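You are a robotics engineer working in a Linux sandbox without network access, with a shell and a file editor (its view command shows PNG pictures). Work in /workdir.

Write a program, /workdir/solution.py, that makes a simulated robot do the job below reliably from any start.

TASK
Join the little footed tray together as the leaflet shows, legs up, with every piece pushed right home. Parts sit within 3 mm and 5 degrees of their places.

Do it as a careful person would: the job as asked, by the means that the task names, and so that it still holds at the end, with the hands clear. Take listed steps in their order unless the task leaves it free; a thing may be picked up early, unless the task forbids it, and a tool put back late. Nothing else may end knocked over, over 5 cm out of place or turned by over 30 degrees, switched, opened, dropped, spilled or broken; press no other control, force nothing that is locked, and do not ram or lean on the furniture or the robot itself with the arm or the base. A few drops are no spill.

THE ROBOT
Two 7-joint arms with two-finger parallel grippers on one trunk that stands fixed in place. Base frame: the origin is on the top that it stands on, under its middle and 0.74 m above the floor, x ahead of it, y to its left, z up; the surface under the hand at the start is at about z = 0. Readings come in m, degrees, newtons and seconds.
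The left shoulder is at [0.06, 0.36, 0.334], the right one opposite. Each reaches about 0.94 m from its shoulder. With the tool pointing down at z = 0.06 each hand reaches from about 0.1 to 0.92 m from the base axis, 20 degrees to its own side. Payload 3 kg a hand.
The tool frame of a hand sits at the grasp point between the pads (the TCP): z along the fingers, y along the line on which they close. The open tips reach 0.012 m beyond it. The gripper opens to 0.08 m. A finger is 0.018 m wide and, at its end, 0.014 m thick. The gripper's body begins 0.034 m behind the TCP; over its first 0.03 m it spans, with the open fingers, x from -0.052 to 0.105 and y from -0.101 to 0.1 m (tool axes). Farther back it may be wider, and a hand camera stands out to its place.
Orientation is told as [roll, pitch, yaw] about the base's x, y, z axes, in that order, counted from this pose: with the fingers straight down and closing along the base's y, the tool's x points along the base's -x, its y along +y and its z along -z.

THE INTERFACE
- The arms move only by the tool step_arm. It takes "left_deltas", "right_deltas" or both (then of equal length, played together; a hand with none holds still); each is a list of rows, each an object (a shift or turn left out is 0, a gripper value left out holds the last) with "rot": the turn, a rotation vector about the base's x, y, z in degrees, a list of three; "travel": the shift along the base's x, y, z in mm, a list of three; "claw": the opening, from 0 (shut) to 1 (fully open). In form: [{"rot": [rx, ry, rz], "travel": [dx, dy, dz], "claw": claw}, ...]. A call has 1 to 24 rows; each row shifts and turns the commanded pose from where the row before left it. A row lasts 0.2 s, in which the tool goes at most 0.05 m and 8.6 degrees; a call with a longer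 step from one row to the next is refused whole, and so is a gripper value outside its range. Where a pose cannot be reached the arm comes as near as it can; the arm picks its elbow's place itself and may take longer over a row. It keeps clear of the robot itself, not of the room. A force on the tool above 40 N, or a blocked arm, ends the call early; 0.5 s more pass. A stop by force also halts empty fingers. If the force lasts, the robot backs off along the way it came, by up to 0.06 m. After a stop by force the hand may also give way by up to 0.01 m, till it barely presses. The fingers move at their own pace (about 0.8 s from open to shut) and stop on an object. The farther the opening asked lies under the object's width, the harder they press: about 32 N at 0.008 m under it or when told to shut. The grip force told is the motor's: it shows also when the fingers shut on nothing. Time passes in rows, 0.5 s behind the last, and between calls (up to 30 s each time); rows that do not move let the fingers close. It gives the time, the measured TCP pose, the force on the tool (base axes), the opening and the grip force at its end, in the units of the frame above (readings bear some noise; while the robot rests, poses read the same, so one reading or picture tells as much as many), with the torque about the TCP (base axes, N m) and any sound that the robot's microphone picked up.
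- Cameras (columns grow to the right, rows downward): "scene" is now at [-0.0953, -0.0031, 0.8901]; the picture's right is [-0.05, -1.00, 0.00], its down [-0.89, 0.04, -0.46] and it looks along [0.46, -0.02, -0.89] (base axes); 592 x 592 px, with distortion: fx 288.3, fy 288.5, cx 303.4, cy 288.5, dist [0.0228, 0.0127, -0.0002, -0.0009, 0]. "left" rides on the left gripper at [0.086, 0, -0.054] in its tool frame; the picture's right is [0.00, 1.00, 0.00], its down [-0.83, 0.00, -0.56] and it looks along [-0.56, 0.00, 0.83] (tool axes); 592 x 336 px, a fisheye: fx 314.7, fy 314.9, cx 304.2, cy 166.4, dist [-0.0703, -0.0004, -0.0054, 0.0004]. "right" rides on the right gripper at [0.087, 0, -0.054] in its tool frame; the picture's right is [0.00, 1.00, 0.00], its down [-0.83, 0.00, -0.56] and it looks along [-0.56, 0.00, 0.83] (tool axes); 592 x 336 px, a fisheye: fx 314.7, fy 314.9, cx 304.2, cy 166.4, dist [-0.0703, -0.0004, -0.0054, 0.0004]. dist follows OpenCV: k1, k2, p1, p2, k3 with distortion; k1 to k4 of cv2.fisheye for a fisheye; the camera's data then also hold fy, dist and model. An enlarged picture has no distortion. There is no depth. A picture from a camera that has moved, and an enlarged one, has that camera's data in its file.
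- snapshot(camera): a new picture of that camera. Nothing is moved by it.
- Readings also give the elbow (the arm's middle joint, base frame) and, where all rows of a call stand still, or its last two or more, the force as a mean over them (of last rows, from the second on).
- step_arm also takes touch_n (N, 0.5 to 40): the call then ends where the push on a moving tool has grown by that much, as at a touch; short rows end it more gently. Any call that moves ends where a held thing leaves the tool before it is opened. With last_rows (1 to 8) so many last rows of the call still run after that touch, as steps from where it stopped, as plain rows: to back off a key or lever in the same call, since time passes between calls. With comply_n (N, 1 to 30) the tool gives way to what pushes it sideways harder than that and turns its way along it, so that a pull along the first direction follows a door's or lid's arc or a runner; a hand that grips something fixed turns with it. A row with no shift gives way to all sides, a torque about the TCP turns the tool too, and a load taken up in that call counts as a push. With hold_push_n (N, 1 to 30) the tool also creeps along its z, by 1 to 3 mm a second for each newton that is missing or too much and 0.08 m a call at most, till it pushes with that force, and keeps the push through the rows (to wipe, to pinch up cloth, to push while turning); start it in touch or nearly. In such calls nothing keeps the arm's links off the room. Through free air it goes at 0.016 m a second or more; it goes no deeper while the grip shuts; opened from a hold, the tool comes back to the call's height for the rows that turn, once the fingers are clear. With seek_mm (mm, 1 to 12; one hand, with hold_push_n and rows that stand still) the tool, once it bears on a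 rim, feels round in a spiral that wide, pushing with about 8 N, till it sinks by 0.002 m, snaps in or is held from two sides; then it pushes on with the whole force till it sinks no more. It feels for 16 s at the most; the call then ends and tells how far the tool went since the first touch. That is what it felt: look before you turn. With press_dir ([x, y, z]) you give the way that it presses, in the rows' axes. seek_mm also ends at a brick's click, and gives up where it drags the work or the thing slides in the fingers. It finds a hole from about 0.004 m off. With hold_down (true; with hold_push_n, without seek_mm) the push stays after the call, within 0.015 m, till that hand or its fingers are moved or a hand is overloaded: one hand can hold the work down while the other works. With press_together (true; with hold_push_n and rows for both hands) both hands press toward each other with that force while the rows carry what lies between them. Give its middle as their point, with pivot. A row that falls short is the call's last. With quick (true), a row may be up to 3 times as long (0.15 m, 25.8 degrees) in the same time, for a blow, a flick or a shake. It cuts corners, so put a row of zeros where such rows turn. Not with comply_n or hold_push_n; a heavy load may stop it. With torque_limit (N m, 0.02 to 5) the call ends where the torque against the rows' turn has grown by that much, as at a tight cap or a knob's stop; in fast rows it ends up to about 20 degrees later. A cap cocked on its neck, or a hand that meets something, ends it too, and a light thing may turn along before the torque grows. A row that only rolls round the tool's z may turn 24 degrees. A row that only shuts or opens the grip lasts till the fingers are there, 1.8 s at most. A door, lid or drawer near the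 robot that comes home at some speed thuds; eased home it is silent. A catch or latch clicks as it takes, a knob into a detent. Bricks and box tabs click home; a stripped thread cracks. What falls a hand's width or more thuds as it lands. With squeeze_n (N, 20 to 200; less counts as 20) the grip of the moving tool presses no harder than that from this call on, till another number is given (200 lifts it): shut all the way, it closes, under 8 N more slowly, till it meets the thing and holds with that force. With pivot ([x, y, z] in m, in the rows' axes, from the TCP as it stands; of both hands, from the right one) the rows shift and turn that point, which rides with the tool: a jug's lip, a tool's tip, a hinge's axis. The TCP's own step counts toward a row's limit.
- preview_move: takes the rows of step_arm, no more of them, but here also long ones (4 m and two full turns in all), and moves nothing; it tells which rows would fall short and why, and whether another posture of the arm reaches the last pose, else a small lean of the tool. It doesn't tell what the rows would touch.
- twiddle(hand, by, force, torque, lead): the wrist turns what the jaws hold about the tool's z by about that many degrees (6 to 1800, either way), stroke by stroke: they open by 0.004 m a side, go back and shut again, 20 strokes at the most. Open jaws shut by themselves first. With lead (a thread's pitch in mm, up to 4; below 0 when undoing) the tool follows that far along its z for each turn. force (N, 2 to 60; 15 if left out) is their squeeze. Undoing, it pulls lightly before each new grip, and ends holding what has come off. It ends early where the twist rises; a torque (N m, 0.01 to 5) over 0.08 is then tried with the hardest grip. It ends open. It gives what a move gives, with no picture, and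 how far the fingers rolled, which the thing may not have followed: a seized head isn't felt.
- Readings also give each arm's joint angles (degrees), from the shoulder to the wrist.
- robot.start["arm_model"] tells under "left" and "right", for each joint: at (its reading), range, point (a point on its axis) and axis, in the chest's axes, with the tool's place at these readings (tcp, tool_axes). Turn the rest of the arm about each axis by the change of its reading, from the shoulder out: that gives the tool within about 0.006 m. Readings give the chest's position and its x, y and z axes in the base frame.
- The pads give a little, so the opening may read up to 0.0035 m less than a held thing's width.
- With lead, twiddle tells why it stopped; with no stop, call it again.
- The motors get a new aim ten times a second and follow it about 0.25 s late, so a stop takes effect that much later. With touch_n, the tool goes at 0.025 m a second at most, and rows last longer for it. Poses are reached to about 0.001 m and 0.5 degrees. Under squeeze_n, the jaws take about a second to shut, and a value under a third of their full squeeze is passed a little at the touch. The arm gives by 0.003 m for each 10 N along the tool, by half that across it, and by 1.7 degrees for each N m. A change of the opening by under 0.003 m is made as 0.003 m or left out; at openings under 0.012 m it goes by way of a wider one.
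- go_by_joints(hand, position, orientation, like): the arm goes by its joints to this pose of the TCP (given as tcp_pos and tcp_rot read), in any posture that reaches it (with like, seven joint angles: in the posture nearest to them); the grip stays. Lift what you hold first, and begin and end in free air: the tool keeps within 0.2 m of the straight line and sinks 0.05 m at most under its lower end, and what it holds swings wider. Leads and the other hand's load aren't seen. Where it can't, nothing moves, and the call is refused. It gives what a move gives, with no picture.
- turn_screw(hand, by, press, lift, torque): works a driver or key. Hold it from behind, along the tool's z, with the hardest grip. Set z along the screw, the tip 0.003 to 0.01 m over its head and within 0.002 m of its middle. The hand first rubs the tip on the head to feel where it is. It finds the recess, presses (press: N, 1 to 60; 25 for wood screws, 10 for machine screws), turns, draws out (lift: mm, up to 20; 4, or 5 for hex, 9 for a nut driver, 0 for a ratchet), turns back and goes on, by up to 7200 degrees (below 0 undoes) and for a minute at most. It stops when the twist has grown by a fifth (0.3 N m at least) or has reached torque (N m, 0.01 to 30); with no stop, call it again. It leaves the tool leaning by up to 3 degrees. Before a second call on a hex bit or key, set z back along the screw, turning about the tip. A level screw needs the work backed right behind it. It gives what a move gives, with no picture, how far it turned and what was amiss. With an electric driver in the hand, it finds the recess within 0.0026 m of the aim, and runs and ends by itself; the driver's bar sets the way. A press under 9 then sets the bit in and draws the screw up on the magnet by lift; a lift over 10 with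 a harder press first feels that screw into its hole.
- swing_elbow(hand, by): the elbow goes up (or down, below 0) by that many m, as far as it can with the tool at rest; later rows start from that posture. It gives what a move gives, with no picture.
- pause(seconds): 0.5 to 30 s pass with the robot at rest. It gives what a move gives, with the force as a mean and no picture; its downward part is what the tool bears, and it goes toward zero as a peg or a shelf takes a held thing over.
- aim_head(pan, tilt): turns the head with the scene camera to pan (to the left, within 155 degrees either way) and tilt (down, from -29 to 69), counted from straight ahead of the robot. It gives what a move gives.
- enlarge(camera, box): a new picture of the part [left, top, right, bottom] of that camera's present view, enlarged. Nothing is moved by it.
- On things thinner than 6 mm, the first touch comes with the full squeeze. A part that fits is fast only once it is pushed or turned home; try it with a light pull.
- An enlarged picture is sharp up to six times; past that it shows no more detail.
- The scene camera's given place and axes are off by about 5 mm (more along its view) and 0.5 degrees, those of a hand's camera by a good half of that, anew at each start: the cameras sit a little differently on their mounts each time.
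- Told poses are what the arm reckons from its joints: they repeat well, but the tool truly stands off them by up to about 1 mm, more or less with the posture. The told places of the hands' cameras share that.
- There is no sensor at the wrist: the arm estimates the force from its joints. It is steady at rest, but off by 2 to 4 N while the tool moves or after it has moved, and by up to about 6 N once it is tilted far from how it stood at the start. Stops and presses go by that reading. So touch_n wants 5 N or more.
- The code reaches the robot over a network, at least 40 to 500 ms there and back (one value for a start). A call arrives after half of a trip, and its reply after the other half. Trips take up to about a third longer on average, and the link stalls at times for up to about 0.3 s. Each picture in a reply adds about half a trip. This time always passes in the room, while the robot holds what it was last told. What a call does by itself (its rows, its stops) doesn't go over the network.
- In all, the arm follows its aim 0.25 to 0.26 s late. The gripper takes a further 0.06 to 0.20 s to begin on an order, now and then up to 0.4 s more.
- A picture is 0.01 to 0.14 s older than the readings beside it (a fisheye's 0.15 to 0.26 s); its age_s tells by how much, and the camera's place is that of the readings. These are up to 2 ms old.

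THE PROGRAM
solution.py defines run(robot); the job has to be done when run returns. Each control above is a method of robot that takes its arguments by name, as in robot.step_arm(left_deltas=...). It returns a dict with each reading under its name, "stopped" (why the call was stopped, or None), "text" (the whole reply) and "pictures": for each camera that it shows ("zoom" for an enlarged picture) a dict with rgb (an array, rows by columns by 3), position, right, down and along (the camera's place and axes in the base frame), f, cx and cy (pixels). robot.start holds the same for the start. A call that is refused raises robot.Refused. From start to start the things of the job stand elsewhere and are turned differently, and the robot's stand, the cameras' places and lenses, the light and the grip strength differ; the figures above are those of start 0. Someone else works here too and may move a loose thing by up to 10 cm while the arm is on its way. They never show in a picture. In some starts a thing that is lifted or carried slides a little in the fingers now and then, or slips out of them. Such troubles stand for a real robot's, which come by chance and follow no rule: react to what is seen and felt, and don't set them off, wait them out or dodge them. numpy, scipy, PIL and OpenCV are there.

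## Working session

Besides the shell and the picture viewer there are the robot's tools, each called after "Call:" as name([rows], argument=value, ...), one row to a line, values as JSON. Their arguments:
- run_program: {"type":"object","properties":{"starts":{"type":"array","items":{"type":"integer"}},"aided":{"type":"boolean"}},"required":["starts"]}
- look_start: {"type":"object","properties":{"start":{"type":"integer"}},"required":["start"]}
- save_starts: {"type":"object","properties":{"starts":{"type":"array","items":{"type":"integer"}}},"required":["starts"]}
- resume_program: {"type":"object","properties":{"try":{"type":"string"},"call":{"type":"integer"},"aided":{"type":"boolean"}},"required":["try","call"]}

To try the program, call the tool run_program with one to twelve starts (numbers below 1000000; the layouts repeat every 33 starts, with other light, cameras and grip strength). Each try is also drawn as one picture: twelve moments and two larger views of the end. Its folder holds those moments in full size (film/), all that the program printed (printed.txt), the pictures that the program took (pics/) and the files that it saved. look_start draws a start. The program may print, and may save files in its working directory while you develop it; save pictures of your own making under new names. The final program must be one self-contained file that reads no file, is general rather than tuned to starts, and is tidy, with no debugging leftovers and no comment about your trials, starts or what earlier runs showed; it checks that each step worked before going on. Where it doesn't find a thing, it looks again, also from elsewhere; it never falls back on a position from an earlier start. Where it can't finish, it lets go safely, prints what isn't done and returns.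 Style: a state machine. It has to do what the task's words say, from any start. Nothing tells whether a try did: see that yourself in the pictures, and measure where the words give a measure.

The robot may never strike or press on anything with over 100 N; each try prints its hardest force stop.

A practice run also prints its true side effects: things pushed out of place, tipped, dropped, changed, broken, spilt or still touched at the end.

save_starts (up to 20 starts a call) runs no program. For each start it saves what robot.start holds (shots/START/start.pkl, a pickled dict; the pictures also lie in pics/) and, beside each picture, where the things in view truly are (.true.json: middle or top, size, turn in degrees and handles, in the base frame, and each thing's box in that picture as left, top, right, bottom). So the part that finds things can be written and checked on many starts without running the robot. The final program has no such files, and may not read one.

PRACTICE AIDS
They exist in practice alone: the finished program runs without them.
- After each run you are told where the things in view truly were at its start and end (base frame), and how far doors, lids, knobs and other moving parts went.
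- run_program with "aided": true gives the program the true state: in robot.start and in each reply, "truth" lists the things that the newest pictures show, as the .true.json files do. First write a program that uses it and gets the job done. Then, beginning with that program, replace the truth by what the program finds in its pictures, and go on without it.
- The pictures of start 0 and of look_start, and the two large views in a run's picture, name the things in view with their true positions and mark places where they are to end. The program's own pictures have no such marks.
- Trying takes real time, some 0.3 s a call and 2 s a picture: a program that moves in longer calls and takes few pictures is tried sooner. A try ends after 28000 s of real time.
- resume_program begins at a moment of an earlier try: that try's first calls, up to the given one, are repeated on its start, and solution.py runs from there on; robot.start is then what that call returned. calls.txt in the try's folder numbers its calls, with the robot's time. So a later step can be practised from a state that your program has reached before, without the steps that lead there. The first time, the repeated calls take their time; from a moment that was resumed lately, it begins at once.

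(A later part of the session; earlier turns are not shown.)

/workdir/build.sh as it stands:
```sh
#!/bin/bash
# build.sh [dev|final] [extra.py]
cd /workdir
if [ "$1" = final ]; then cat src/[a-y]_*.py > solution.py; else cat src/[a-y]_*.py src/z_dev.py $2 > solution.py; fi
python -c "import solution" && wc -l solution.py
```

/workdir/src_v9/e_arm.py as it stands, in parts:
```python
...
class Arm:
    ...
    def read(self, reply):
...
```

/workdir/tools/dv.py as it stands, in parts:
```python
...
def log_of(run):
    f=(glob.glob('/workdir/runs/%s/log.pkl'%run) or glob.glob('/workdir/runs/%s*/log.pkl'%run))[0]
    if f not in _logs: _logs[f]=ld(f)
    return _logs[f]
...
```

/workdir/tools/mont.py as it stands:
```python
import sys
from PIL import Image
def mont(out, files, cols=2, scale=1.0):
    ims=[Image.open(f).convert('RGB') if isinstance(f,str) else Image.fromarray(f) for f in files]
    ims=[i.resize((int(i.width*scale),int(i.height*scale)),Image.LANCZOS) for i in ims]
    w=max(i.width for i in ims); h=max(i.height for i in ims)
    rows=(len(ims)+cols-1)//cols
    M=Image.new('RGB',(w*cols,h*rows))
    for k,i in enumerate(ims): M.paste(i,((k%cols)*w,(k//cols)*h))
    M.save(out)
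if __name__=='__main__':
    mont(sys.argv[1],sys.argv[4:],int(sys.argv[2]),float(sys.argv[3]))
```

View /workdir/runs/040_start146/film.png

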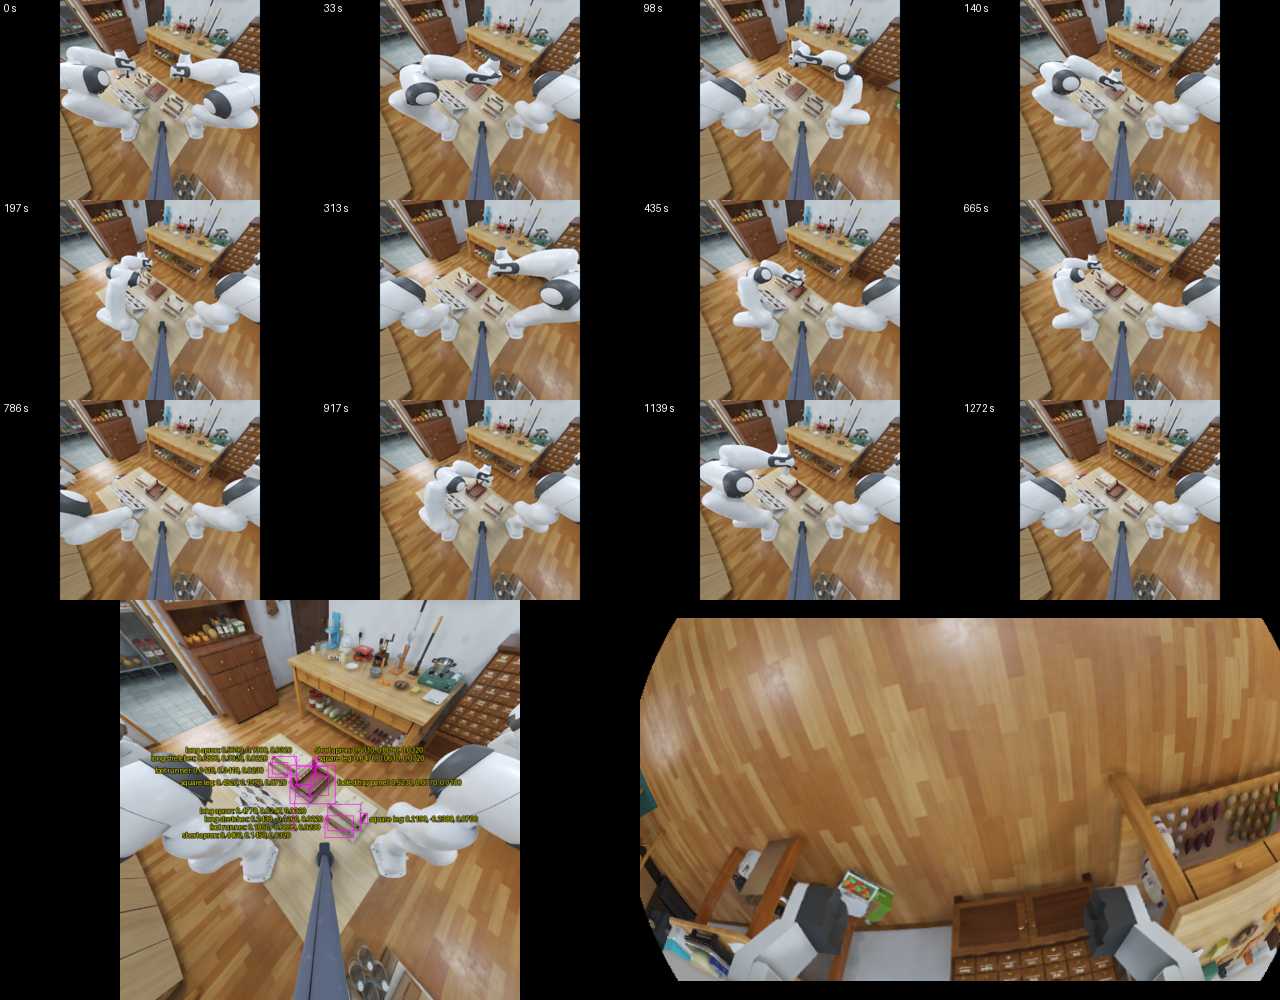

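```bash
cd /workdir; ls runs/040_start146 runs/040_start146/film; ls runs/040_start146/pics | grep png | tr '\n' ' '; cat runs/040_start146/calls.txt | awk '{printf "%s:%s:%s ", $1,$2,substr($4,1,4)}' | fold -w 220
```

```text
runs/040_start146:
calls.txt
film
film.png
pics
printed.txt
solution.py

runs/040_start146/film:
00_0s.png
01_33s.png
02_98s.png
03_140s.png
04_197s.png
05_313s.png
06_435s.png
07_665s.png
08_786s.png
09_917s.png
10_1139s.png
11_1272s.png
000_left.png 000_right.png 000_scene.png 004_scene.png 005_zoom.png 006_zoom.png 007_zoom.png 009_scene.png 010_zoom.png 016_zoom.png 021_zoom.png 027_zoom.png 032_zoom.png 037_zoom.png 047_zoom.png 052_zoom.png 057_zoom.png 070_zoom.png 081_zoom.png 082_zoom.png 096_zoom.png 097_zoom.png 102_zoom.png 107_zoom.png 111_zoom.png 118_zoom.png 127_zoom.png 128_zoom.png 142_zoom.png 143_zoom.png 147_zoom.png 152_zoom.png 156_zoom.png 161_zoom.png 179_zoom.png 183_zoom.png 188_zoom.png 197_zoom.png 201_zoom.png 206_zoom.png 215_zoom.png 224_zoom.png 225_zoom.png 235_zoom.png 236_zoom.png 247_zoom.png 248_zoom.png 259_zoom.png 260_zoom.png 273_zoom.png 274_zoom.png 278_zoom.png 287_zoom.png 288_zoom.png 301_zoom.png 302_zoom.png 311_zoom.png 316_zoom.png 320_zoom.png 328_zoom.png 336_zoom.png 337_zoom.png 350_zoom.png 351_zoom.png 358_zoom.png 367_zoom.png 368_zoom.png 380_zoom.png 381_zoom.png 385_zoom.png 394_zoom.png 395_zoom.png 407_zoom.png 408_zoom.png 415_zoom.png 419_zoom.png 423_zoom.png 428_zoom.png 432_zoom.png 436_zoom.png 446_zoom.png 460_zoom.png 462_zoom.png 476_zoom.png 477_zoom.png 488_zoom.png 489_zoom.png 499_zoom.png 500_zoom.png 513_zoom.png 514_zoom.png 518_zoom.png 522_zoom.png 526_zoom.png 531_zoom.png 532_zoom.png 533_zoom.png 535_zoom.png 536_zoom.png 537_zoom.png 538_zoom.png 539_zoom.png 540_zoom.png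 541_zoom.png 542_zoom.png 547_zoom.png 551_zoom.png 555_zoom.png 565_zoom.png 569_zoom.png 573_zoom.png 581_zoom.png 585_zoom.png 589_zoom.png 593_zoom.png 597_zoom.png 601_zoom.png 608_zoom.png 613_zoom.png 617_zoom.png 621_zoom.png 625_zoom.png 629_zoom.png 633_zoom.png 638_zoom.png 642_zoom.png 646_zoom.png 653_zoom.png 657_zoom.png 661_zoom.png 665_zoom.png 669_zoom.png 673_zoom.png 1:4.7:step 2:10.0:step 3:10.3:snap 4:12.4:enla 5:14.4:enla 6:16.8:enla 7:19.2:snap 8:19.8:enla 9:20.3:prev 10:25.9:step 11:26.9:step 12:28.2:paus 13:28.6:enla 14:29.1:prev 15:32.7:step 16:34.1:paus 17:34.4:enla 18:34.9:p
rev 19:35.3:prev 20:40.1:step 21:41.4:paus 22:41.7:enla 23:42.2:prev 24:45.9:step 25:47.2:paus 26:47.5:enla 27:48.0:prev 28:52.1:step 29:53.4:paus 30:53.7:enla 31:54.2:prev 32:59.8:step 33:62.2:go_b 34:62.7:prev 35:68.3:
step 36:70.8:step 37:72.1:paus 38:72.4:enla 39:72.9:prev 40:76.6:step 41:77.9:paus 42:78.3:enla 43:78.8:prev 44:82.8:step 45:84.1:paus 46:84.4:enla 47:98.1:prev 48:103.8:step 49:106.1:step 50:111.9:go_b 51:112.3:prev 52:
117.9:step 53:120.7:step 54:122.0:paus 55:122.4:enla 56:124.7:step 57:130.5:step 58:131.9:step 59:133.5:step 60:133.9:prev 61:138.8:step 62:140.1:paus 63:140.4:enla 64:141.0:enla 65:142.8:step 66:147.5:step 67:149.3:step
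 68:150.3:step 69:152.6:step 70:154.2:step 71:155.4:step 72:157.0:step 73:159.2:step 74:160.9:step 75:162.3:paus 76:162.6:enla 77:163.2:enla 78:164.2:prev 79:168.0:step 80:169.4:paus 81:169.7:enla 82:170.3:prev 83:175.1:
step 84:176.4:paus 85:176.8:enla 86:177.3:prev 87:181.8:step 88:183.1:paus 89:183.5:enla 90:186.8:prev 91:192.5:step 92:195.8:step 93:197.2:paus 94:197.5:enla 95:199.2:step 96:205.0:step 97:206.6:step 98:208.3:step 99:20
8.7:prev 100:213.8:step 101:215.1:paus 102:215.4:enla 103:216.1:enla 104:217.8:step 105:222.6:step 106:224.4:step 107:225.5:step 108:227.8:step 109:229.5:step 110:230.7:step 111:232.2:step 112:234.4:step 113:236.1:step 1
14:237.4:paus 115:237.8:enla 116:238.4:enla 117:239.2:prev 118:243.1:step 119:244.4:paus 120:244.7:enla 121:245.3:prev 122:250.1:step 123:251.4:paus 124:251.8:enla 125:252.3:prev 126:256.7:step 127:258.0:paus 128:258.3:e
nla 129:261.8:prev 130:265.2:step 131:266.7:paus 132:267.0:enla 133:269.2:step 134:275.0:step 135:276.6:step 136:278.2:step 137:279.1:prev 138:279.9:step 139:281.9:paus 140:284.7:step 141:285.1:prev 142:290.7:step 143:29
4.6:step 144:297.4:go_b 145:297.8:prev 146:302.8:step 147:304.1:paus 148:304.4:enla 149:304.9:prev 150:307.7:step 151:309.1:paus 152:309.4:enla 153:309.8:prev 154:312.7:step 155:314.0:paus 156:314.3:enla 157:321.2:prev 1
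58:327.0:step 159:330.4:step 160:330.8:prev 161:336.4:step 162:337.4:step 163:338.7:paus 164:339.0:enla 165:339.5:prev 166:344.3:step 167:345.6:paus 168:345.9:enla 169:346.4:prev 170:350.8:step 171:352.1:paus 172:352.4:e
nla 173:355.8:prev 174:361.4:step 175:364.9:step 176:365.2:prev 177:371.0:step 178:374.4:step 179:375.9:paus 180:376.2:enla 181:377.9:step 182:383.6:step 183:385.2:step 184:386.9:step 185:387.2:prev 186:391.3:step 187:39
2.6:paus 188:393.0:enla 189:393.6:enla 190:395.3:step 191:400.1:step 192:402.0:step 193:403.1:step 194:404.9:step 195:406.1:step 196:406.4:prev 197:408.7:step 198:410.0:paus 199:410.3:enla 200:410.9:enla 201:412.6:step 2
02:417.4:step 203:419.2:step 204:420.3:step 205:422.2:step 206:423.4:step 207:423.7:prev 208:425.9:step 209:427.3:paus 210:427.6:enla 211:428.2:enla 212:430.0:step 213:434.8:step 214:436.6:step 215:437.6:step 216:439.7:s
tep 217:440.9:step 218:441.2:prev 219:443.4:step 220:444.8:paus 221:445.1:enla 222:445.7:enla 223:447.5:step 224:452.3:step 225:454.1:step 226:455.1:step 227:457.3:step 228:459.0:step 229:460.2:step 230:462.1:step 231:46
4.3:step 232:465.9:step 233:467.4:paus 234:467.7:enla 235:468.3:enla 236:469.1:prev 237:472.1:step 238:473.5:paus 239:473.8:enla 240:476.1:step 241:481.8:step 242:483.3:step 243:485.0:step 244:485.3:prev 245:490.8:step 2
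46:492.2:paus 247:492.5:enla 248:493.1:enla 249:494.8:step 250:499.8:step 251:501.6:step 252:502.6:step 253:504.9:step 254:506.5:step 255:507.7:step 256:509.5:step 257:511.7:step 258:513.4:step 259:514.7:paus 260:515.0:e
nla 261:515.7:enla 262:516.4:prev 263:522.2:step 264:523.9:step 265:525.8:go_b 266:526.2:prev 267:531.9:step 268:532.9:step 269:534.2:paus 270:534.5:enla 271:535.0:prev 272:539.9:step 273:541.3:paus 274:541.6:enla 275:54
2.1:prev 276:546.8:step 277:548.1:paus 278:548.5:enla 279:552.0:prev 280:557.7:step 281:561.1:step 282:561.6:prev 283:567.0:step 284:568.3:paus 285:568.7:enla 286:570.8:step 287:574.4:step 288:576.0:step 289:577.6:step 2
90:578.0:prev 291:581.0:step 292:582.5:paus 293:582.8:enla 294:583.4:enla 295:585.2:step 296:587.2:step 297:589.0:step 298:590.1:step 299:592.4:step 300:594.0:step 301:595.2:step 302:596.7:step 303:599.0:step 304:600.6:s
tep 305:601.9:paus 306:602.2:enla 307:602.9:enla 308:603.7:prev 309:608.3:step 310:608.7:prev 311:614.5:step 312:616.4:step 313:617.7:paus 314:618.1:enla 315:620.2:step 316:623.8:step 317:625.4:step 318:627.1:step 319:62
7.5:prev 320:631.8:step 321:633.1:paus 322:633.5:enla 323:634.1:enla 324:636.0:step 325:638.0:step 326:639.7:step 327:640.7:step 328:643.0:step 329:644.6:step 330:645.9:step 331:647.3:step 332:649.5:step 333:651.1:step 3
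34:652.5:paus 335:652.9:enla 336:653.5:enla 337:654.4:prev 338:658.2:step 339:659.5:paus 340:659.9:enla 341:661.5:step 342:665.2:step 343:666.8:step 344:668.4:step 345:668.8:prev 346:673.0:step 347:674.4:paus 348:674.7:e
nla 349:675.4:enla 350:677.2:step 351:679.2:step 352:681.0:step 353:682.1:step 354:684.3:step 355:685.9:step 356:687.1:step 357:688.5:step 358:690.8:step 359:692.4:step 360:693.7:paus 361:694.1:enla 362:694.8:enla 363:69
7.1:paus 364:699.9:step 365:700.4:prev 366:704.1:step 367:705.4:paus 368:705.7:enla 369:706.2:prev 370:711.1:step 371:712.4:paus 372:712.7:enla 373:713.2:prev 374:717.6:step 375:719.0:paus 376:719.4:enla 377:745.4:prev 3
78:746.8:step 379:748.2:paus 380:748.6:enla 381:749.0:prev 382:753.5:step 383:754.8:paus 384:755.2:enla 385:755.7:prev 386:760.5:step 387:761.8:paus 388:762.1:enla 389:778.9:prev 390:784.5:step 391:785.5:step 392:787.4:g
o_b 393:787.8:prev 394:793.4:step 395:794.6:step 396:796.0:paus 397:796.3:enla 398:798.5:step 399:804.3:step 400:805.9:step 401:807.6:step 402:809.6:prev 403:809.9:prev 404:815.6:step 405:818.3:step 406:818.6:prev 407:82
4.3:step 408:825.9:step 409:827.2:paus 410:827.5:enla 411:829.0:paus 412:829.3:enla 413:831.1:step 414:834.4:step 415:836.0:step 416:837.5:step 417:839.8:step 418:841.2:step 419:841.5:prev 420:847.1:step 421:850.1:step 4
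22:855.0:go_b 423:855.4:prev 424:859.6:step 425:861.0:paus 426:861.3:enla 427:861.9:enla 428:863.8:step 429:868.5:step 430:870.3:step 431:871.4:step 432:873.3:step 433:874.5:step 434:874.9:prev 435:877.1:step 436:878.4:p
aus 437:878.8:enla 438:879.4:enla 439:881.4:step 440:886.1:step 441:887.9:step 442:888.9:step 443:890.7:step 444:891.9:step 445:892.2:prev 446:894.5:step 447:895.8:paus 448:896.2:enla 449:896.9:enla 450:898.8:step 451:90
3.5:step 452:905.4:step 453:906.4:step 454:908.7:step 455:910.4:step 456:911.6:step 457:913.4:step 458:915.6:step 459:917.4:step 460:918.8:paus 461:919.1:enla 462:919.8:enla 463:920.7:prev 464:924.7:step 465:926.0:paus 4
66:926.4:enla 467:927.0:prev 468:931.8:step 469:933.1:paus 470:933.4:enla 471:933.9:prev 472:938.3:step 473:939.6:paus 474:939.9:enla 475:950.8:prev 476:956.5:step 477:960.0:step 478:962.3:go_b 479:962.6:enla 480:965.6:e
nla 481:968.6:enla 482:971.7:enla 483:974.1:enla 484:976.7:enla 485:980.8:enla 486:985.2:enla 487:987.2:enla 488:989.4:enla 489:992.0:enla 490:995.6:prev 491:1001.4:step 492:1003.6:step 493:1004.9:paus 494:1005.2:enla 49
5:1005.8:prev 496:1009.5:step 497:1010.8:paus 498:1011.1:enla 499:1011.6:prev 500:1015.3:step 501:1016.6:paus 502:1016.9:enla 503:1025.9:prev 504:1031.5:step 505:1033.0:step 506:1034.9:go_b 507:1035.2:prev 508:1040.9:ste
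p 509:1042.0:step 510:1043.3:paus 511:1043.6:enla 512:1044.1:prev 513:1048.2:step 514:1049.5:paus 515:1049.8:enla 516:1050.3:prev 517:1054.3:step 518:1055.6:paus 519:1056.0:enla 520:1066.1:prev 521:1071.7:step 522:1075.9
:step 523:1076.2:prev 524:1081.4:step 525:1082.8:paus 526:1083.1:enla 527:1083.6:prev 528:1088.0:step 529:1089.4:paus 530:1089.7:enla 531:1090.2:prev 532:1095.0:step 533:1096.4:paus 534:1096.8:enla 535:1102.5:prev 536:11
05.5:step 537:1106.9:paus 538:1107.2:enla 539:1107.7:prev 540:1110.2:step 541:1111.5:paus 542:1112.0:enla 543:1112.5:prev 544:1115.3:step 545:1116.6:paus 546:1116.9:enla 547:1122.8:prev 548:1128.2:step 549:1130.9:go_b 55
0:1131.2:prev 551:1136.5:step 552:1137.8:paus 553:1138.1:enla 554:1138.6:prev 555:1143.4:step 556:1144.8:paus 557:1145.1:enla 558:1145.6:prev 559:1150.1:step 560:1151.4:paus 561:1151.7:enla 562:1160.9:prev 563:1166.5:ste
p 564:1169.2:step 565:1169.5:enla 566:1174.1:prev 567:1178.2:step 568:1179.5:paus 569:1179.8:enla 570:1180.2:prev 571:1184.3:step 572:1185.7:paus 573:1186.0:enla 574:1186.5:prev 575:1190.6:step 576:1191.9:paus 577:1192.2
:enla 578:1196.6:prev 579:1199.1:step 580:1200.4:paus 581:1200.7:enla 582:1201.2:prev 583:1204.1:step 584:1205.4:paus 585:1205.7:enla 586:1206.2:prev 587:1209.0:step 588:1210.3:paus 589:1210.7:enla 590:1216.0:prev 591:12
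19.6:step 592:1222.1:go_b 593:1222.5:prev 594:1226.5:step 595:1227.9:paus 596:1228.2:enla 597:1228.8:prev 598:1232.8:step 599:1234.2:paus 600:1234.5:enla 601:1235.0:prev 602:1239.0:step 603:1240.3:paus 604:1240.6:enla 60
5:1246.3:prev 606:1248.7:step 607:1250.1:paus 608:1250.4:enla 609:1250.9:prev 610:1253.7:step 611:1255.0:paus 612:1255.3:enla 613:1255.8:prev 614:1258.6:step 615:1259.9:paus 616:1260.2:enla 617:1266.4:prev 618:1270.0:ste
p 619:1272.3:go_b 
```

```bash
cd /workdir && P=runs/040_start146/pics; python tools/mont.py view/a.png 4 0.6 $P/380_zoom.png $P/381_zoom.png $P/385_zoom.png $P/394_zoom.png $P/395_zoom.png $P/407_zoom.png $P/408_zoom.png $P/415_zoom.png $P/419_zoom.png $P/423_zoom.png $P/428_zoom.png $P/446_zoom.png; python -c "
from PIL import Image; print(Image.open('/workdir/view/a.png').size)"
```

```text
(1420, 1065)
```

View /workdir/view/a.png

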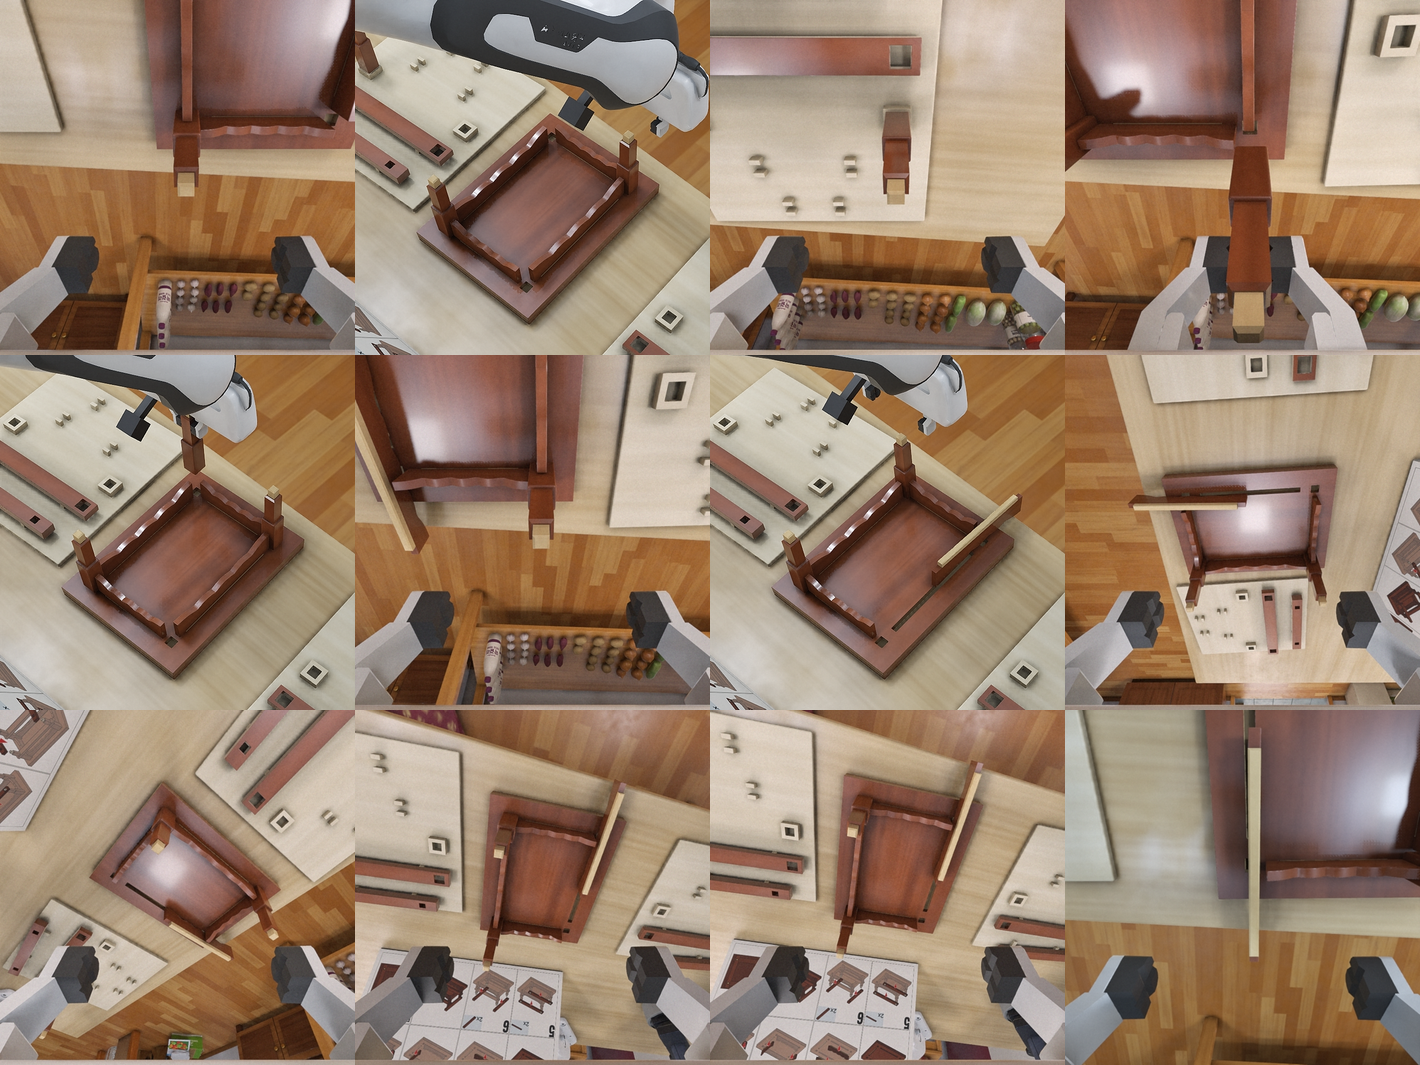

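```bash
cd /workdir && n=$(grep -n "pic 47 " runs/024_start18/log.txt | head -1 | cut -d: -f1); sed -n "$((n-40)),$((n+12))p" runs/024_start18/log.txt | cut -c1-220; cat runs/024_start18/printed.txt | head; grep -l "a joined" runs/*/log.txt runs/*/printed.txt
```

```text
   track panel 7 q 0.79 [ 0.4 -0.5  0.6 -0.1  0.  -0.1] sd 5.0
   pic 43 scene
   track leg 1 q 0.78 [ 0.1 -0.  -0.1 -0.  -0.   0. ] sd 0.8
   track leg 1 q 0.79 [ 0.2 -0.  -0.1 -0.2 -0.2  0.1] sd 3.0
   misfit leg xy 0.1 z 0.1..0.1
Joined a leg.
[choose] t=346 cpu=24 
[approach] t=351 cpu=24 left leg cost 0.00 open 36 place 1
   pic 44 left
   track leg 1 q 0.80 [ 0.3 -0.1  0.2 -0.  -0.  -0. ] sd 0.8
   track leg 1 q 0.80 [ 0.3 -0.1  0.2 -0.  -0.  -0.3] sd 5.0
[grasp] t=358 cpu=24 
    l [565.4 348.7 175.5] [  0.    0.2 -89.2] F[-0.6  0.1 -0.8] gap 36.0 j[-14   7  15] 
    l [565.5 348.6 104.4] [  0.    0.2 -89.2] F[0.1 0.2 1. ] gap 36.0 j[-12  17  13] 
    l [565.5 348.6 104.4] [  0.    0.2 -89.2] F[0.  0.4 1.3] gap 15.9 j[-12  17  13] 
    l [565.3 349.2 125. ] [  0.    0.2 -89.2] F[ 0.   0.3 -0.9] gap 15.9 j[-13  14  14] 
[carry] t=366 cpu=24 
[line_up] t=370 cpu=24 
   pic 45 left
   track panel 7 q 0.71 [-0.1  0.2  0.4 -0.1 -0.   0. ] sd 0.8
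   track panel 7 q 0.71 [-0.1  0.1  0.4 -0.1 -0.1  0. ] sd 5.0
   pic 46 scene
   track leg 1 q 0.77 [ 0.1  0.2 -0.  -0.1 -0.   0. ] sd 0.5
   track leg 1 q 0.77 [ 0.2  0.2 -0.1 -0.1 -0.1 -0. ] sd 5.0
[insert] t=371 cpu=24 
    l [440.6  44.4 154.7] [  0.2   0.  -93.5] F[-0.3  0.2 -1.1] gap 15.9 j[ 9  9 30] 
      off [-2.34, 3.14, 48.13, -0.12, -0.2, -0.04] view -93
    l [440.2  44.5 126. ] [  0.2   0.  -93.6] F[0.4 0.9 0.3] gap 15.9 j[ 7 14 31] 
      off [-2.74, 3.24, 19.43, -0.12, -0.2, -0.14] view -93
    l [443.1  41.6 117.3] [  0.2   0.  -93.5] F[ 1.3 -0.8  0.4] gap 15.9 j[ 8 16 30] 
      off [0.16, 0.34, 10.73, -0.12, -0.2, -0.04] view -93
    l [443.1  41.6 117.3] [  0.2   0.  -93.5] F[ 1.  -1.   0.4] gap 15.9 j[ 8 16 30] 
      off [0.16, 0.34, 10.73, -0.12, -0.2, -0.04] view -93
    l [443.6  41.6 106.3] [  0.2   0.  -93.5] F[-0.4  1.5  5.7] gap 15.9 j[ 9 17 29] stopped in row 7 (left hand): the force on the tool changed by as much as was asked; the commanded pose now lies on the row's line, as 
      off [0.66, 0.34, -0.27, -0.12, -0.2, -0.04] view -93
   height left -0.3
[press] t=379 cpu=24 
    l [443.7  41.4 106.3] [  0.2   0.1 -93.5] F[1.  2.5 9. ] gap 15.9 j[ 9 18 29] heard: thud
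[release] t=380 cpu=24 
    l [443.5  41.7 141.4] [  0.2   0.  -93.5] F[ 1.9  0.3 -0.9] gap 29.9 j[ 6 12 32] 
   pic 47 left
   track panel 8 q 0.48 [ 0.2  0.2  0.2  0.  -0.  -0.2] sd 0.8
   track panel 8 q 0.48 [ 0.2  0.3  0.3  0.  -0.  -0.2] sd 5.0
   hunt  q 0.48 [542.3 -34.9  66.1] [ 0.1 -0.  -3.7] 1.6s
   pic 48 scene
   track leg 1 q 0.72 [-0.3 -0.1  0.3  0.   0.   0. ] sd 0.8
   track leg 1 q 0.72 [-0.3 -0.2  0.4  0.6  0.1  0.2] sd 3.0
   misfit leg xy 0.4 z -0.3..-0.3
Joined a leg.
[choose] t=387 cpu=26 
[approach] t=394 cpu=26 right leg cost 0.00 open 36 place 2
   pic 49 right
   track leg 1 q 0.85 [ 0.1  0.2  0.1  0.  -0.   0. ] sd 0.8
Setback: the tray is not where it was.
Setback: the tray is not where it was.
Setback: the tray is not where it was.
Setback: the tray is not where it was.
Setback: the tray is not where it was.
Not joined: 2 x foot runner
380 heard: thud
runs/028_start38/log.txt
runs/029_start50/log.txt
runs/039_start113/log.txt
runs/028_start38/printed.txt
runs/029_start50/printed.txt
runs/039_start113/printed.txt
runs/040_start122/printed.txt
runs/040_start146/printed.txt
```

```bash
cd /workdir && cat tools/mkresume.py; cat tools/move_harness.py; cat runs/040_start146/pics/407_zoom.json | head -c 900; ls runs/040_start146/pics | grep -v png | head -5
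```

```text
# mkresume.py run pic [state] : builds solution.py that goes on from the first call after that picture's state began
exec(open('/workdir/tools/dv.py').read())
import base64,os,re
run,i=sys.argv[1],int(sys.argv[2]); state=sys.argv[3] if len(sys.argv)>3 else 'search'
L=log_of(run); e=L['pics'][i]
start=dict(L['start']); start['pictures']={k:dict(v,rgb=v['rgb'].shape) for k,v in start['pictures'].items()}; start.pop('truth',None)
blob=base64.b64encode(pickle.dumps(dict(start=start,world=e['world'],mounts=e['mounts'],arms=e['arms']))).decode()
open('/tmp/res.py','w').write('''
_MAX=%s
import base64
_S=pickle.loads(base64.b64decode(%r))
for v in _S['start']['pictures'].values(): v['rgb']=np.zeros(v['rgb'],np.uint8)
_run=run
def run(robot):
    robot.start=_S['start']; _run(robot)
def _setup(A):
    b=A.bench; K={k.name:k for k in LEAFLET_ORDER}
    for name,T,place,lost,loaded in _S['world']:
        if name=='panel': b.panel=Thing(name,PANEL,T.copy())
        elif name=='leaflet': b.leaflet=Thing(name,LEAFLET,T.copy())
        elif name=='board': b.boards.append(Thing(name,BOARD,T.copy()))
        else:
            p=Piece(K[name],T.copy()); p.place=place; p.lost=lost; b.pieces.append(p)
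    for m,x in zip([a.mount_error for a in A.rig.arms]+[A.rig.scene_error],_S['mounts']): m[:]=x
    A.rig.call('pause',seconds=0.5)
    for a in A.rig.arms: a.aim=a.pose
    A.focus=(b.lost() or [b.panel])[0].middle; A.survey=A.%s
'''%(os.environ.get('MAX',12),blob,state))
os.system('/workdir/build.sh dev /tmp/res.py')
n=-1
for l in open('/workdir/runs/%s/calls.txt'%run):
    if 'enlarge' in l or 'snapshot' in l:
        n+=1
        if n==i: print(l[:100]); break

_MAX=24
def _setup(A):
    """test harness: makes the belief about the tray or a board stale, as if someone had moved it"""
    seed=int(abs(A.rig.scene_pose[:3,3]).sum()*1e4)%100000+int(A.rig.lenses['scene']['rgb'].sum()%1000)
    rng=np.random.default_rng(seed); picks=set(rng.choice(12,3,replace=False)); f=A.choose
    def choose():
        b=A.bench; k=len(b.tray())-1
        if k in picks and (not k or A.inspected==A.news()) and b.next_kind():
            picks.discard(k)
            groups=[b.tray()]+[g for g in map(b.stocked,b.boards) if any(p.kind is b.next_kind() for p in g[1:])]
            g=groups[0] if rng.random()<0.5 else groups[-1]
            for _ in range(300):
                d=rng.uniform(40,100); a=rng.uniform(0,360); r=rng.uniform(-20,20)
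                T=displaced(g[0].pose,np.r_[turn(Z,a)[:3,0]*d,0,0,r])
                if clearance(g[0].shape,shift(z=1)@T,[t for t in b.things(*g)+[TRUNK] if t.middle[2]<200 or t is TRUNK])>3:
                    move_together(g,T); print('Setback: STALE',g[0].name,len(g),round(d),round(a),round(r)); break
        return f()
    A.choose=choose
{"position": [0.5833, 0.1171, 0.2395], "right": [0.6626, 0.749, 0.0001], "down": [0.6165, -0.5456, 0.5676], "along": [0.4252, -0.376, -0.8233], "f": 406.6, "cx": 315.5, "cy": 291.9, "age_s": 0.211}000_left.json
000_right.json
000_scene.json
004_scene.json
005_zoom.json
```

```bash
cd /workdir && cat > t42.py <<'EOF'
exec(open('/workdir/tools/dv.py').read())
L=log_of('024_start18')
mont('/workdir/view/a.png',[L['pics'][i]['picture']['rgb'] for i in (45,46,47,48)],2,1)
for i in (46,47,48):
    print(i,[(t['name'],t.get('middle')) for t in L['pics'][i]['truth'] or [] if 'leg' in t['name'] or 'apron' in t['name']] if L['pics'][i]['truth'] else None)
EOF
python t42.py 2>&1 | cut -c1-900; grep -n "thud" runs/*/log.txt | grep -v "left the tool" | cut -c1-170 | head -60
```

```text
46 None
47 None
48 None
runs/024_start18/log.txt:365:    l [443.7  41.4 106.3] [  0.2   0.1 -93.5] F[1.  2.5 9. ] gap 15.9 j[ 9 18 29] heard: thud
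runs/025_start28/log.txt:75:    r [ 569.  -184.3  200. ] [-0.2  0.4 22.8] F[ 0.3 -0.3  1.2] gap 33.1 j[ 53  11 -34] heard: thud
runs/025_start28/log.txt:203:    l [ 548.3 -121.3  161.9] [-4.3 -0.7  5. ] F[-1.7 -0.8  0.8] gap 33.1 j[47 33 -3] heard: thud
runs/025_start29/log.txt:213:    l [539.  105.7 194.2] [-19.5  -7.6 -68.2] F[ 0.   0.  -0.7] gap 33.0 j[-10  17  34] heard: thud
runs/025_start30/log.txt:597:    r [493.8 -23.4 208.6] [  0.1  -0.1 101.7] F[ 2.  -1.5  0. ] gap 41.1 j[-1 12 39] heard: thud
runs/025_start31/log.txt:247:    r [503.5 -27.7 180.6] [  8.5 -15.5  52.3] F[ 1.3 -0.9  0.1] gap 32.9 j[23 10 13] heard: thud
runs/025_start32/log.txt:263:    l [675.5 206.3 139.2] [ -0.3   0.5 -68.9] F[ 1.2 -0.2  0.2] gap 33.0 j[-8 31 24] heard: thud
runs/025_start33/log.txt:829:    r [ 619.9 -318.4  200.5] [30.1 28.1 -6. ] F[ 3.  -0.3 -0.9] gap 40.5 j[-33  29  32] heard: thud
runs/025_start34/log.txt:77:    r [ 612.2 -115.5  200.4] [-0.3  0.2 83.9] F[2.5 0.5 1.4] gap 33.0 j[ 48  20 -26] heard: thud
runs/025_start35/log.txt:76:    r [524.   69.6 200.2] [-0.   0.2 13.3] F[-0.5 -0.2  0.4] gap 33.0 j[21 25 24] heard: thud
runs/025_start35/log.txt:1000:    l [ 391.3 -200.3  200.1] [  0.2  14.8 -84.4] F[-1.6 -0.4  0. ] gap 46.4 j[23 46 52] heard: thud
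runs/028_start36/log.txt:297:    r [ 539.5 -112.9  200. ] [ 0.  -0.6  1.7] F[0.9 0.3 0.9] gap 33.1 j[ 3 10 24] heard: thud
runs/028_start37/log.txt:77:    r [559.4  52.7 200.4] [-0.4  0.2 23.9] F[ 2.7 -0.2  1.4] gap 33.0 j[18 28 24] heard: thud
runs/028_start37/log.txt:129:    l [620.2 373.1 199.9] [  0.    0.1 -89.4] F[0.5 0.2 0.3] gap 33.0 j[-32  14  31] heard: thud
runs/028_start37/log.txt:983:    l [ 439.9 -166.8  199.6] [  1.8   0.5 -70.4] F[ 2.2 -0.3  1.5] gap 45.8 j[39 27 18] heard: thud
runs/028_start38/log.txt:606:    l [501.3  21.  191.8] [ -10.   -20.4 -107.7] F[-0.6 -2.  -1.9] gap 33.1 j[-14  22  48] heard: thud
runs/028_start38/log.txt:794:    r [612.4 -43.1 149.6] [ 0.1  0.1 89.6] F[ 0.3 -1.2 -0.9] gap 33.1 j[-1 33 34] heard: thud
runs/028_start40/log.txt:76:    l [621.5  17.4 159.6] [  0.1   0.  -86.9] F[-3.9  2.5 -2.2] gap 33.1 j[ 6 34 29] heard: thud
runs/028_start40/log.txt:123:    r [ 462.2 -100.4  200.1] [-0.1  0.4 92.5] F[0.5 1.4 0.8] gap 33.1 j[-6  0 38] heard: thud
runs/028_start41/log.txt:225:    r [ 664.8 -103.2  150.4] [ 0.1  0.1 86. ] F[-0.5 -0.1  0.6] gap 33.0 j[15 31  9] heard: thud
runs/028_start42/log.txt:223:    l [502.  142.9 177.2] [ 0.4 -0.1  1.4] F[0.3 1.2 0.8] gap 33.0 j[-5  6 31] heard: thud
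runs/028_start42/log.txt:349:    r [ 612.3 -163.3  200.4] [ 0.1  0.  47.2] F[ 0.2 -1.2  0.6] gap 33.0 j[-4 17 24] heard: thud
runs/028_start42/log.txt:500:    r [486.7 -62.9 155.2] [-0.2  0.1  1.6] F[ 1.3 -1.1  1.1] gap 33.0 j[ 6 13 28] heard: thud
runs/028_start43/log.txt:757:    r [512.4 169.3 179.7] [ 0.1  0.  85.4] F[-2.5 -0.8  0.2] gap 52.1 j[14 45 45] heard: thud
runs/028_start44/log.txt:76:    r [601.4 -99.6 180. ] [-0.2  0.4 76.4] F[-1.5 -1.3 -0.8] gap 33.0 j[-1 22 28] heard: thud
runs/028_start44/log.txt:477:    r [548.9 -98.9 154.7] [ 0.1  0.1 70.9] F[-0.7  0.4  0.3] gap 41.0 j[-8 20 36] heard: thud
runs/028_start44/log.txt:870:    r [ 444.  -258.2  179.7] [ 0.7 -0.1 94.3] F[-1.6 -0.1  0.6] gap 47.0 j[  5 -10  11] heard: thud
runs/028_start45/log.txt:76:    l [683.6 121.5 146.4] [ -0.4   0.1 -94.1] F[-0.1  1.4 -0.2] gap 33.0 j[ 0 36 24] heard: thud
runs/029_start46/log.txt:755:    r [517.9 -16.  179.6] [ 0.   0.6 92.2] F[ 0.6 -1.4  1.7] gap 51.1 j[ 4 19 34] heard: thud
runs/029_start47/log.txt:79:    l [ 365.2 -153.3  179.3] [   0.1   -0.2 -116.3] F[-2.1 -2.1 -1.3] gap 32.9 j[14 28 47] heard: thud
runs/029_start49/log.txt:75:    l [555.5 101.7 177. ] [  0.   -0.1 -10.9] F[-0.3  0.2  0.3] gap 32.9 j[ 52  16 -24] heard: thud
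runs/029_start49/log.txt:302:    r [658.2   9.2 155.3] [-0.1  0.3 79. ] F[-0.9  0.2 -0.3] gap 32.9 j[12 41 24] heard: thud
runs/029_start49/log.txt:971:    r [455.4  70.5 180.8] [-0.2 -0.4 82.2] F[-0.8  0.5 -1.1] gap 46.0 j[15 21 34] heard: thud
runs/029_start50/log.txt:75:    r [ 575.6 -138.   199. ] [-0.2 -0.1 36.3] F[-2.2 -1.6  1.9] gap 33.0 j[ 56  14 -33] heard: thud
runs/029_start50/log.txt:793:    r [426.7  63.  106.8] [   0.   -30.3 -172.8] F[-3.3 -2.2 10.7] gap 16.1 j[29 34 16] heard: thud
runs/029_start50/log.txt:1173:    r [ 412.2 -200.2  199.6] [18.7 24.9 -9.5] F[-1.2 -1.  -0.8] gap 40.2 j[-12  -7  26] heard: thud
runs/029_start51/log.txt:147:    r [ 522.7 -104.7  155. ] [-0.2  0.2 -3.4] F[-1.2  1.3  1.8] gap 33.0 j[-7 15 35] heard: thud
runs/029_start51/log.txt:258:    r [ 557.7 -113.9  204.9] [-21.6 -22.   98.6] F[0.4 1.3 1. ] gap 33.0 j[35  7 -6] heard: thud
runs/029_start51/log.txt:349:    l [554.9 -73.6 201.6] [ 17.2 -24.5 -91.9] F[-2.3 -0.6 -1.5] gap 33.0 j[52 21 -8] heard: thud
runs/029_start56/log.txt:389:    l [456.  -44.7 179.3] [   0.1    0.1 -130.8] F[-1.3 -2.1 -0.4] gap 41.0 j[41 15  4] heard: thud
runs/029_start57/log.txt:1052:    l [268.6 211.1 239.9] [ -0.2  45.3 -68.8] F[-1.6 -0.1  0.7] gap 41.1 j[ -4 -25  52] heard: thud
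runs/036_start106/log.txt:25:    l [408.9 -67.2 225.9] [  46.3  -12.4 -135.3] F[-0.7  3.2 -0.4] gap 21.9 j[ 164  -27 -105] heard: thud
```

View /workdir/view/a.png

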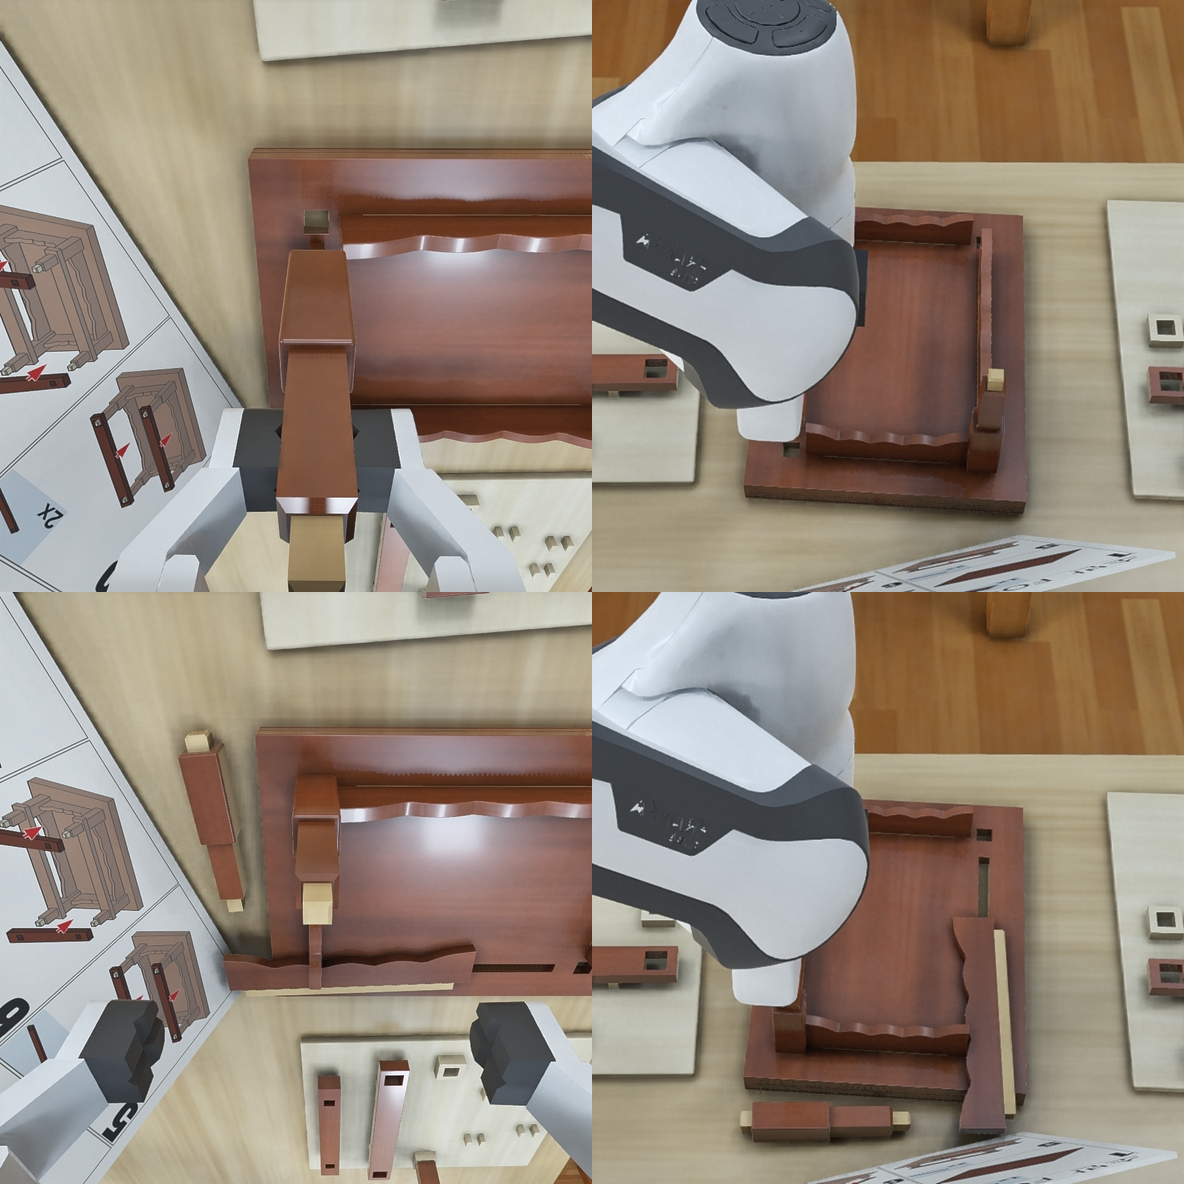

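```bash
cd /workdir && sed -n 772,806p runs/029_start50/log.txt | cut -c1-200; n=$(grep -n "a joined" runs/028_start38/log.txt | head -1 | cut -d: -f1); echo; sed -n "$((n-26)),$((n+1))p" runs/028_start38/log.txt | cut -c1-200
```

```text
[carry] t=881 cpu=87 
[line_up] t=888 cpu=88 
   pic 86 right
   track panel 8 q 0.81 [ 0.1 -0.   0.5 -0.   0.  -0.1] sd 0.8
   track panel 8 q 0.81 [ 0.1 -0.   0.5 -0.   0.  -0.1] sd 5.0
   pic 87 scene
   track leg 1 q 0.74 [ 0.4  0.1 -1.2 -0.1 -0.   0. ] sd 0.5
   track leg 1 q 0.79 [ 0.1  0.1 -2.3 -0.4  0.2 -0.4] sd 5.0
[insert] t=889 cpu=88 
    r [423.5  65.1 155.7] [  -0.1  -30.1 -172.8] F[-1.1 -1.1  0.2] gap 16.1 j[29 29 16] 
      off [-2.8, 2.72, 48.78, 0.04, 0.03, -0.01] view -173
    r [423.3  64.9 127. ] [  -0.1  -30.1 -172.7] F[-0.7 -0.2  0.1] gap 16.1 j[29 32 16] 
      off [-3.0, 2.52, 20.08, 0.04, 0.03, 0.09] view -173
    r [426.2  62.3 118.3] [  -0.1  -30.1 -172.8] F[-1.9  0.5  0.4] gap 16.1 j[29 33 16] 
      off [-0.1, -0.08, 11.38, 0.04, 0.03, -0.01] view -173
    r [426.2  62.4 118.4] [  -0.1  -30.1 -172.8] F[-1.9  0.5  0.4] gap 16.1 j[29 33 16] 
      off [-0.1, 0.02, 11.48, 0.04, 0.03, -0.01] view -173
    r [426.2  62.5 106.8] [  -0.1  -30.1 -172.8] F[-1.5  0.1  4.1] gap 16.1 j[29 34 16] 
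      off [-0.1, 0.12, -0.12, 0.04, 0.03, -0.01] view -173
   height left -0.1
[press] t=897 cpu=88 
    r [426.7  63.  106.8] [   0.   -30.3 -172.8] F[-3.3 -2.2 10.7] gap 16.1 j[29 34 16] heard: thud
[release] t=898 cpu=88 
    r [444.3  64.8 136.7] [   0.   -30.1 -172.8] F[-2.7 -1.6 -0.8] gap 30.0 j[28 34 16] 
   pic 88 right
   track panel 9 q 0.82 [-0.3 -0.1  0.2 -0.2  0.  -0.1] sd 0.8
   track panel 9 q 0.82 [-0.3 -0.2  0.1 -0.2  0.  -0.1] sd 5.0
   pic 89 scene
   track leg 1 q 0.72 [-0.3  0.2  0.1  0.  -0.  -0. ] sd 0.8
   track leg 1 q 0.72 [-0.3 -0.1  0.1  0.5  0.   0.3] sd 3.0
   misfit leg xy 0.2 z -0.3..-0.3
Joined a leg.
Setback: a joined long apron is not where it was.
[recover] t=905 cpu=88 
    r [492.   70.5 218.6] [   0.   -30.2 -172.8] F[-2.6  0.3 -1.6] gap 79.6 j[27 34 16] 

   pic 131 scene
   track leg 1 q 0.77 [-0.6  0.7 -0.8  0.  -0.   0. ] sd 0.5
   track leg 1 q 0.79 [-0.5  0.5 -0.9  0.3 -0.1  0.3] sd 5.0
[insert] t=1505 cpu=207 
    r [600.6 -80.8 154.3] [ 0.1 47.9 89.6] F[-1.3 -0.5 -1. ] gap 15.6 j[ 56  43 -22] 
      off [2.49, -2.44, 55.41, -0.11, 0.05, 0.08] view -91
    r [600.9 -81.  119. ] [ 0.1 48.  89.6] F[-1.  -0.2 -0.1] gap 15.6 j[ 55  47 -21] 
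      off [2.79, -2.79, 20.12, -0.21, 0.05, 0.08] view -91
    r [598.4 -78.6 110.2] [ 0.1 47.9 89.6] F[-2.8  0.4  0. ] gap 15.6 j[ 55  47 -21] 
      off [0.29, -0.24, 11.31, -0.11, 0.05, 0.08] view -91
    r [598.4 -78.7 110.2] [ 0.1 47.9 89.6] F[-2.8  0.3  0. ] gap 15.6 j[ 55  47 -21] 
      off [0.29, -0.34, 11.31, -0.11, 0.05, 0.08] view -91
    r [597.9 -78.2  99.4] [ 0.4 48.  89.8] F[-2.5 -2.1  5.9] gap 15.6 j[ 55  49 -21] 
      off [-0.52, 0.01, 0.53, -0.21, 0.25, 0.05] view -92
   height left 0.5
[press] t=1513 cpu=207 
[release] t=1515 cpu=207 
    r [598.6 -51.5 120.4] [ 0.7 48.3 89.9] F[-1.4 -1.5 -0.8] gap 29.6 j[ 55  50 -20] 
   pic 132 right
   track panel 8 q 0.81 [-0.   0.1  0.6 -0.   0.1  0.1] sd 0.8
   track panel 8 q 0.81 [-0.1  0.2  0.9 -0.   0.1  0.1] sd 5.0
   pic 133 scene
   track leg 1 q 0.77 [ 0.2 -0.1 -0.1  0.   0.  -0. ] sd 0.8
   track leg 1 q 0.78 [ 0.8 -0.1 -0.2  0.5  0.1  0. ] sd 3.0
   misfit leg xy 0.1 z 0.2..0.2
Joined a leg.
Setback: a joined leg is not where it was.
[recover] t=1522 cpu=208 
```

```bash
cd /workdir && cat > t42.py <<'EOF'
exec(open('/workdir/tools/dv.py').read())
L=log_of('029_start50')
mont('/workdir/view/a.png',[L['pics'][i]['picture']['rgb'] for i in (86,87,89,90,91,92)],3,0.75)
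for i in (87,89,90,91,92):
    t=L['pics'][i]['truth']
    print(i,[(x['name'][:8],x.get('middle')) for x in (t if isinstance(t,list) else sum(t.values(),[])) if 'leg' in x['name'] or 'apron' in x['name'] or 'panel' in x['name']] if t else None)
EOF
python t42.py 2>&1 | cut -c1-900
```

```text
87 [('footed t', None), ('square l', None), ('square l', None), ('square l', None), ('square l', None), ('long apr', None), ('short ap', None), ('long apr', None), ('short ap', None)]
89 [('footed t', None), ('square l', None), ('square l', None), ('square l', None), ('square l', None), ('long apr', None), ('short ap', None), ('long apr', None), ('short ap', None)]
90 [('footed t', None), ('square l', None), ('square l', None), ('square l', None), ('square l', None), ('long apr', None), ('short ap', None), ('long apr', None), ('short ap', None)]
91 [('footed t', None), ('square l', None), ('square l', None), ('square l', None), ('square l', None), ('long apr', None), ('short ap', None), ('long apr', None), ('short ap', None)]
92 [('footed t', None), ('square l', None), ('square l', None), ('square l', None), ('square l', None), ('long apr', None), ('short ap', None), ('long apr', None), ('short ap', None)]
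```

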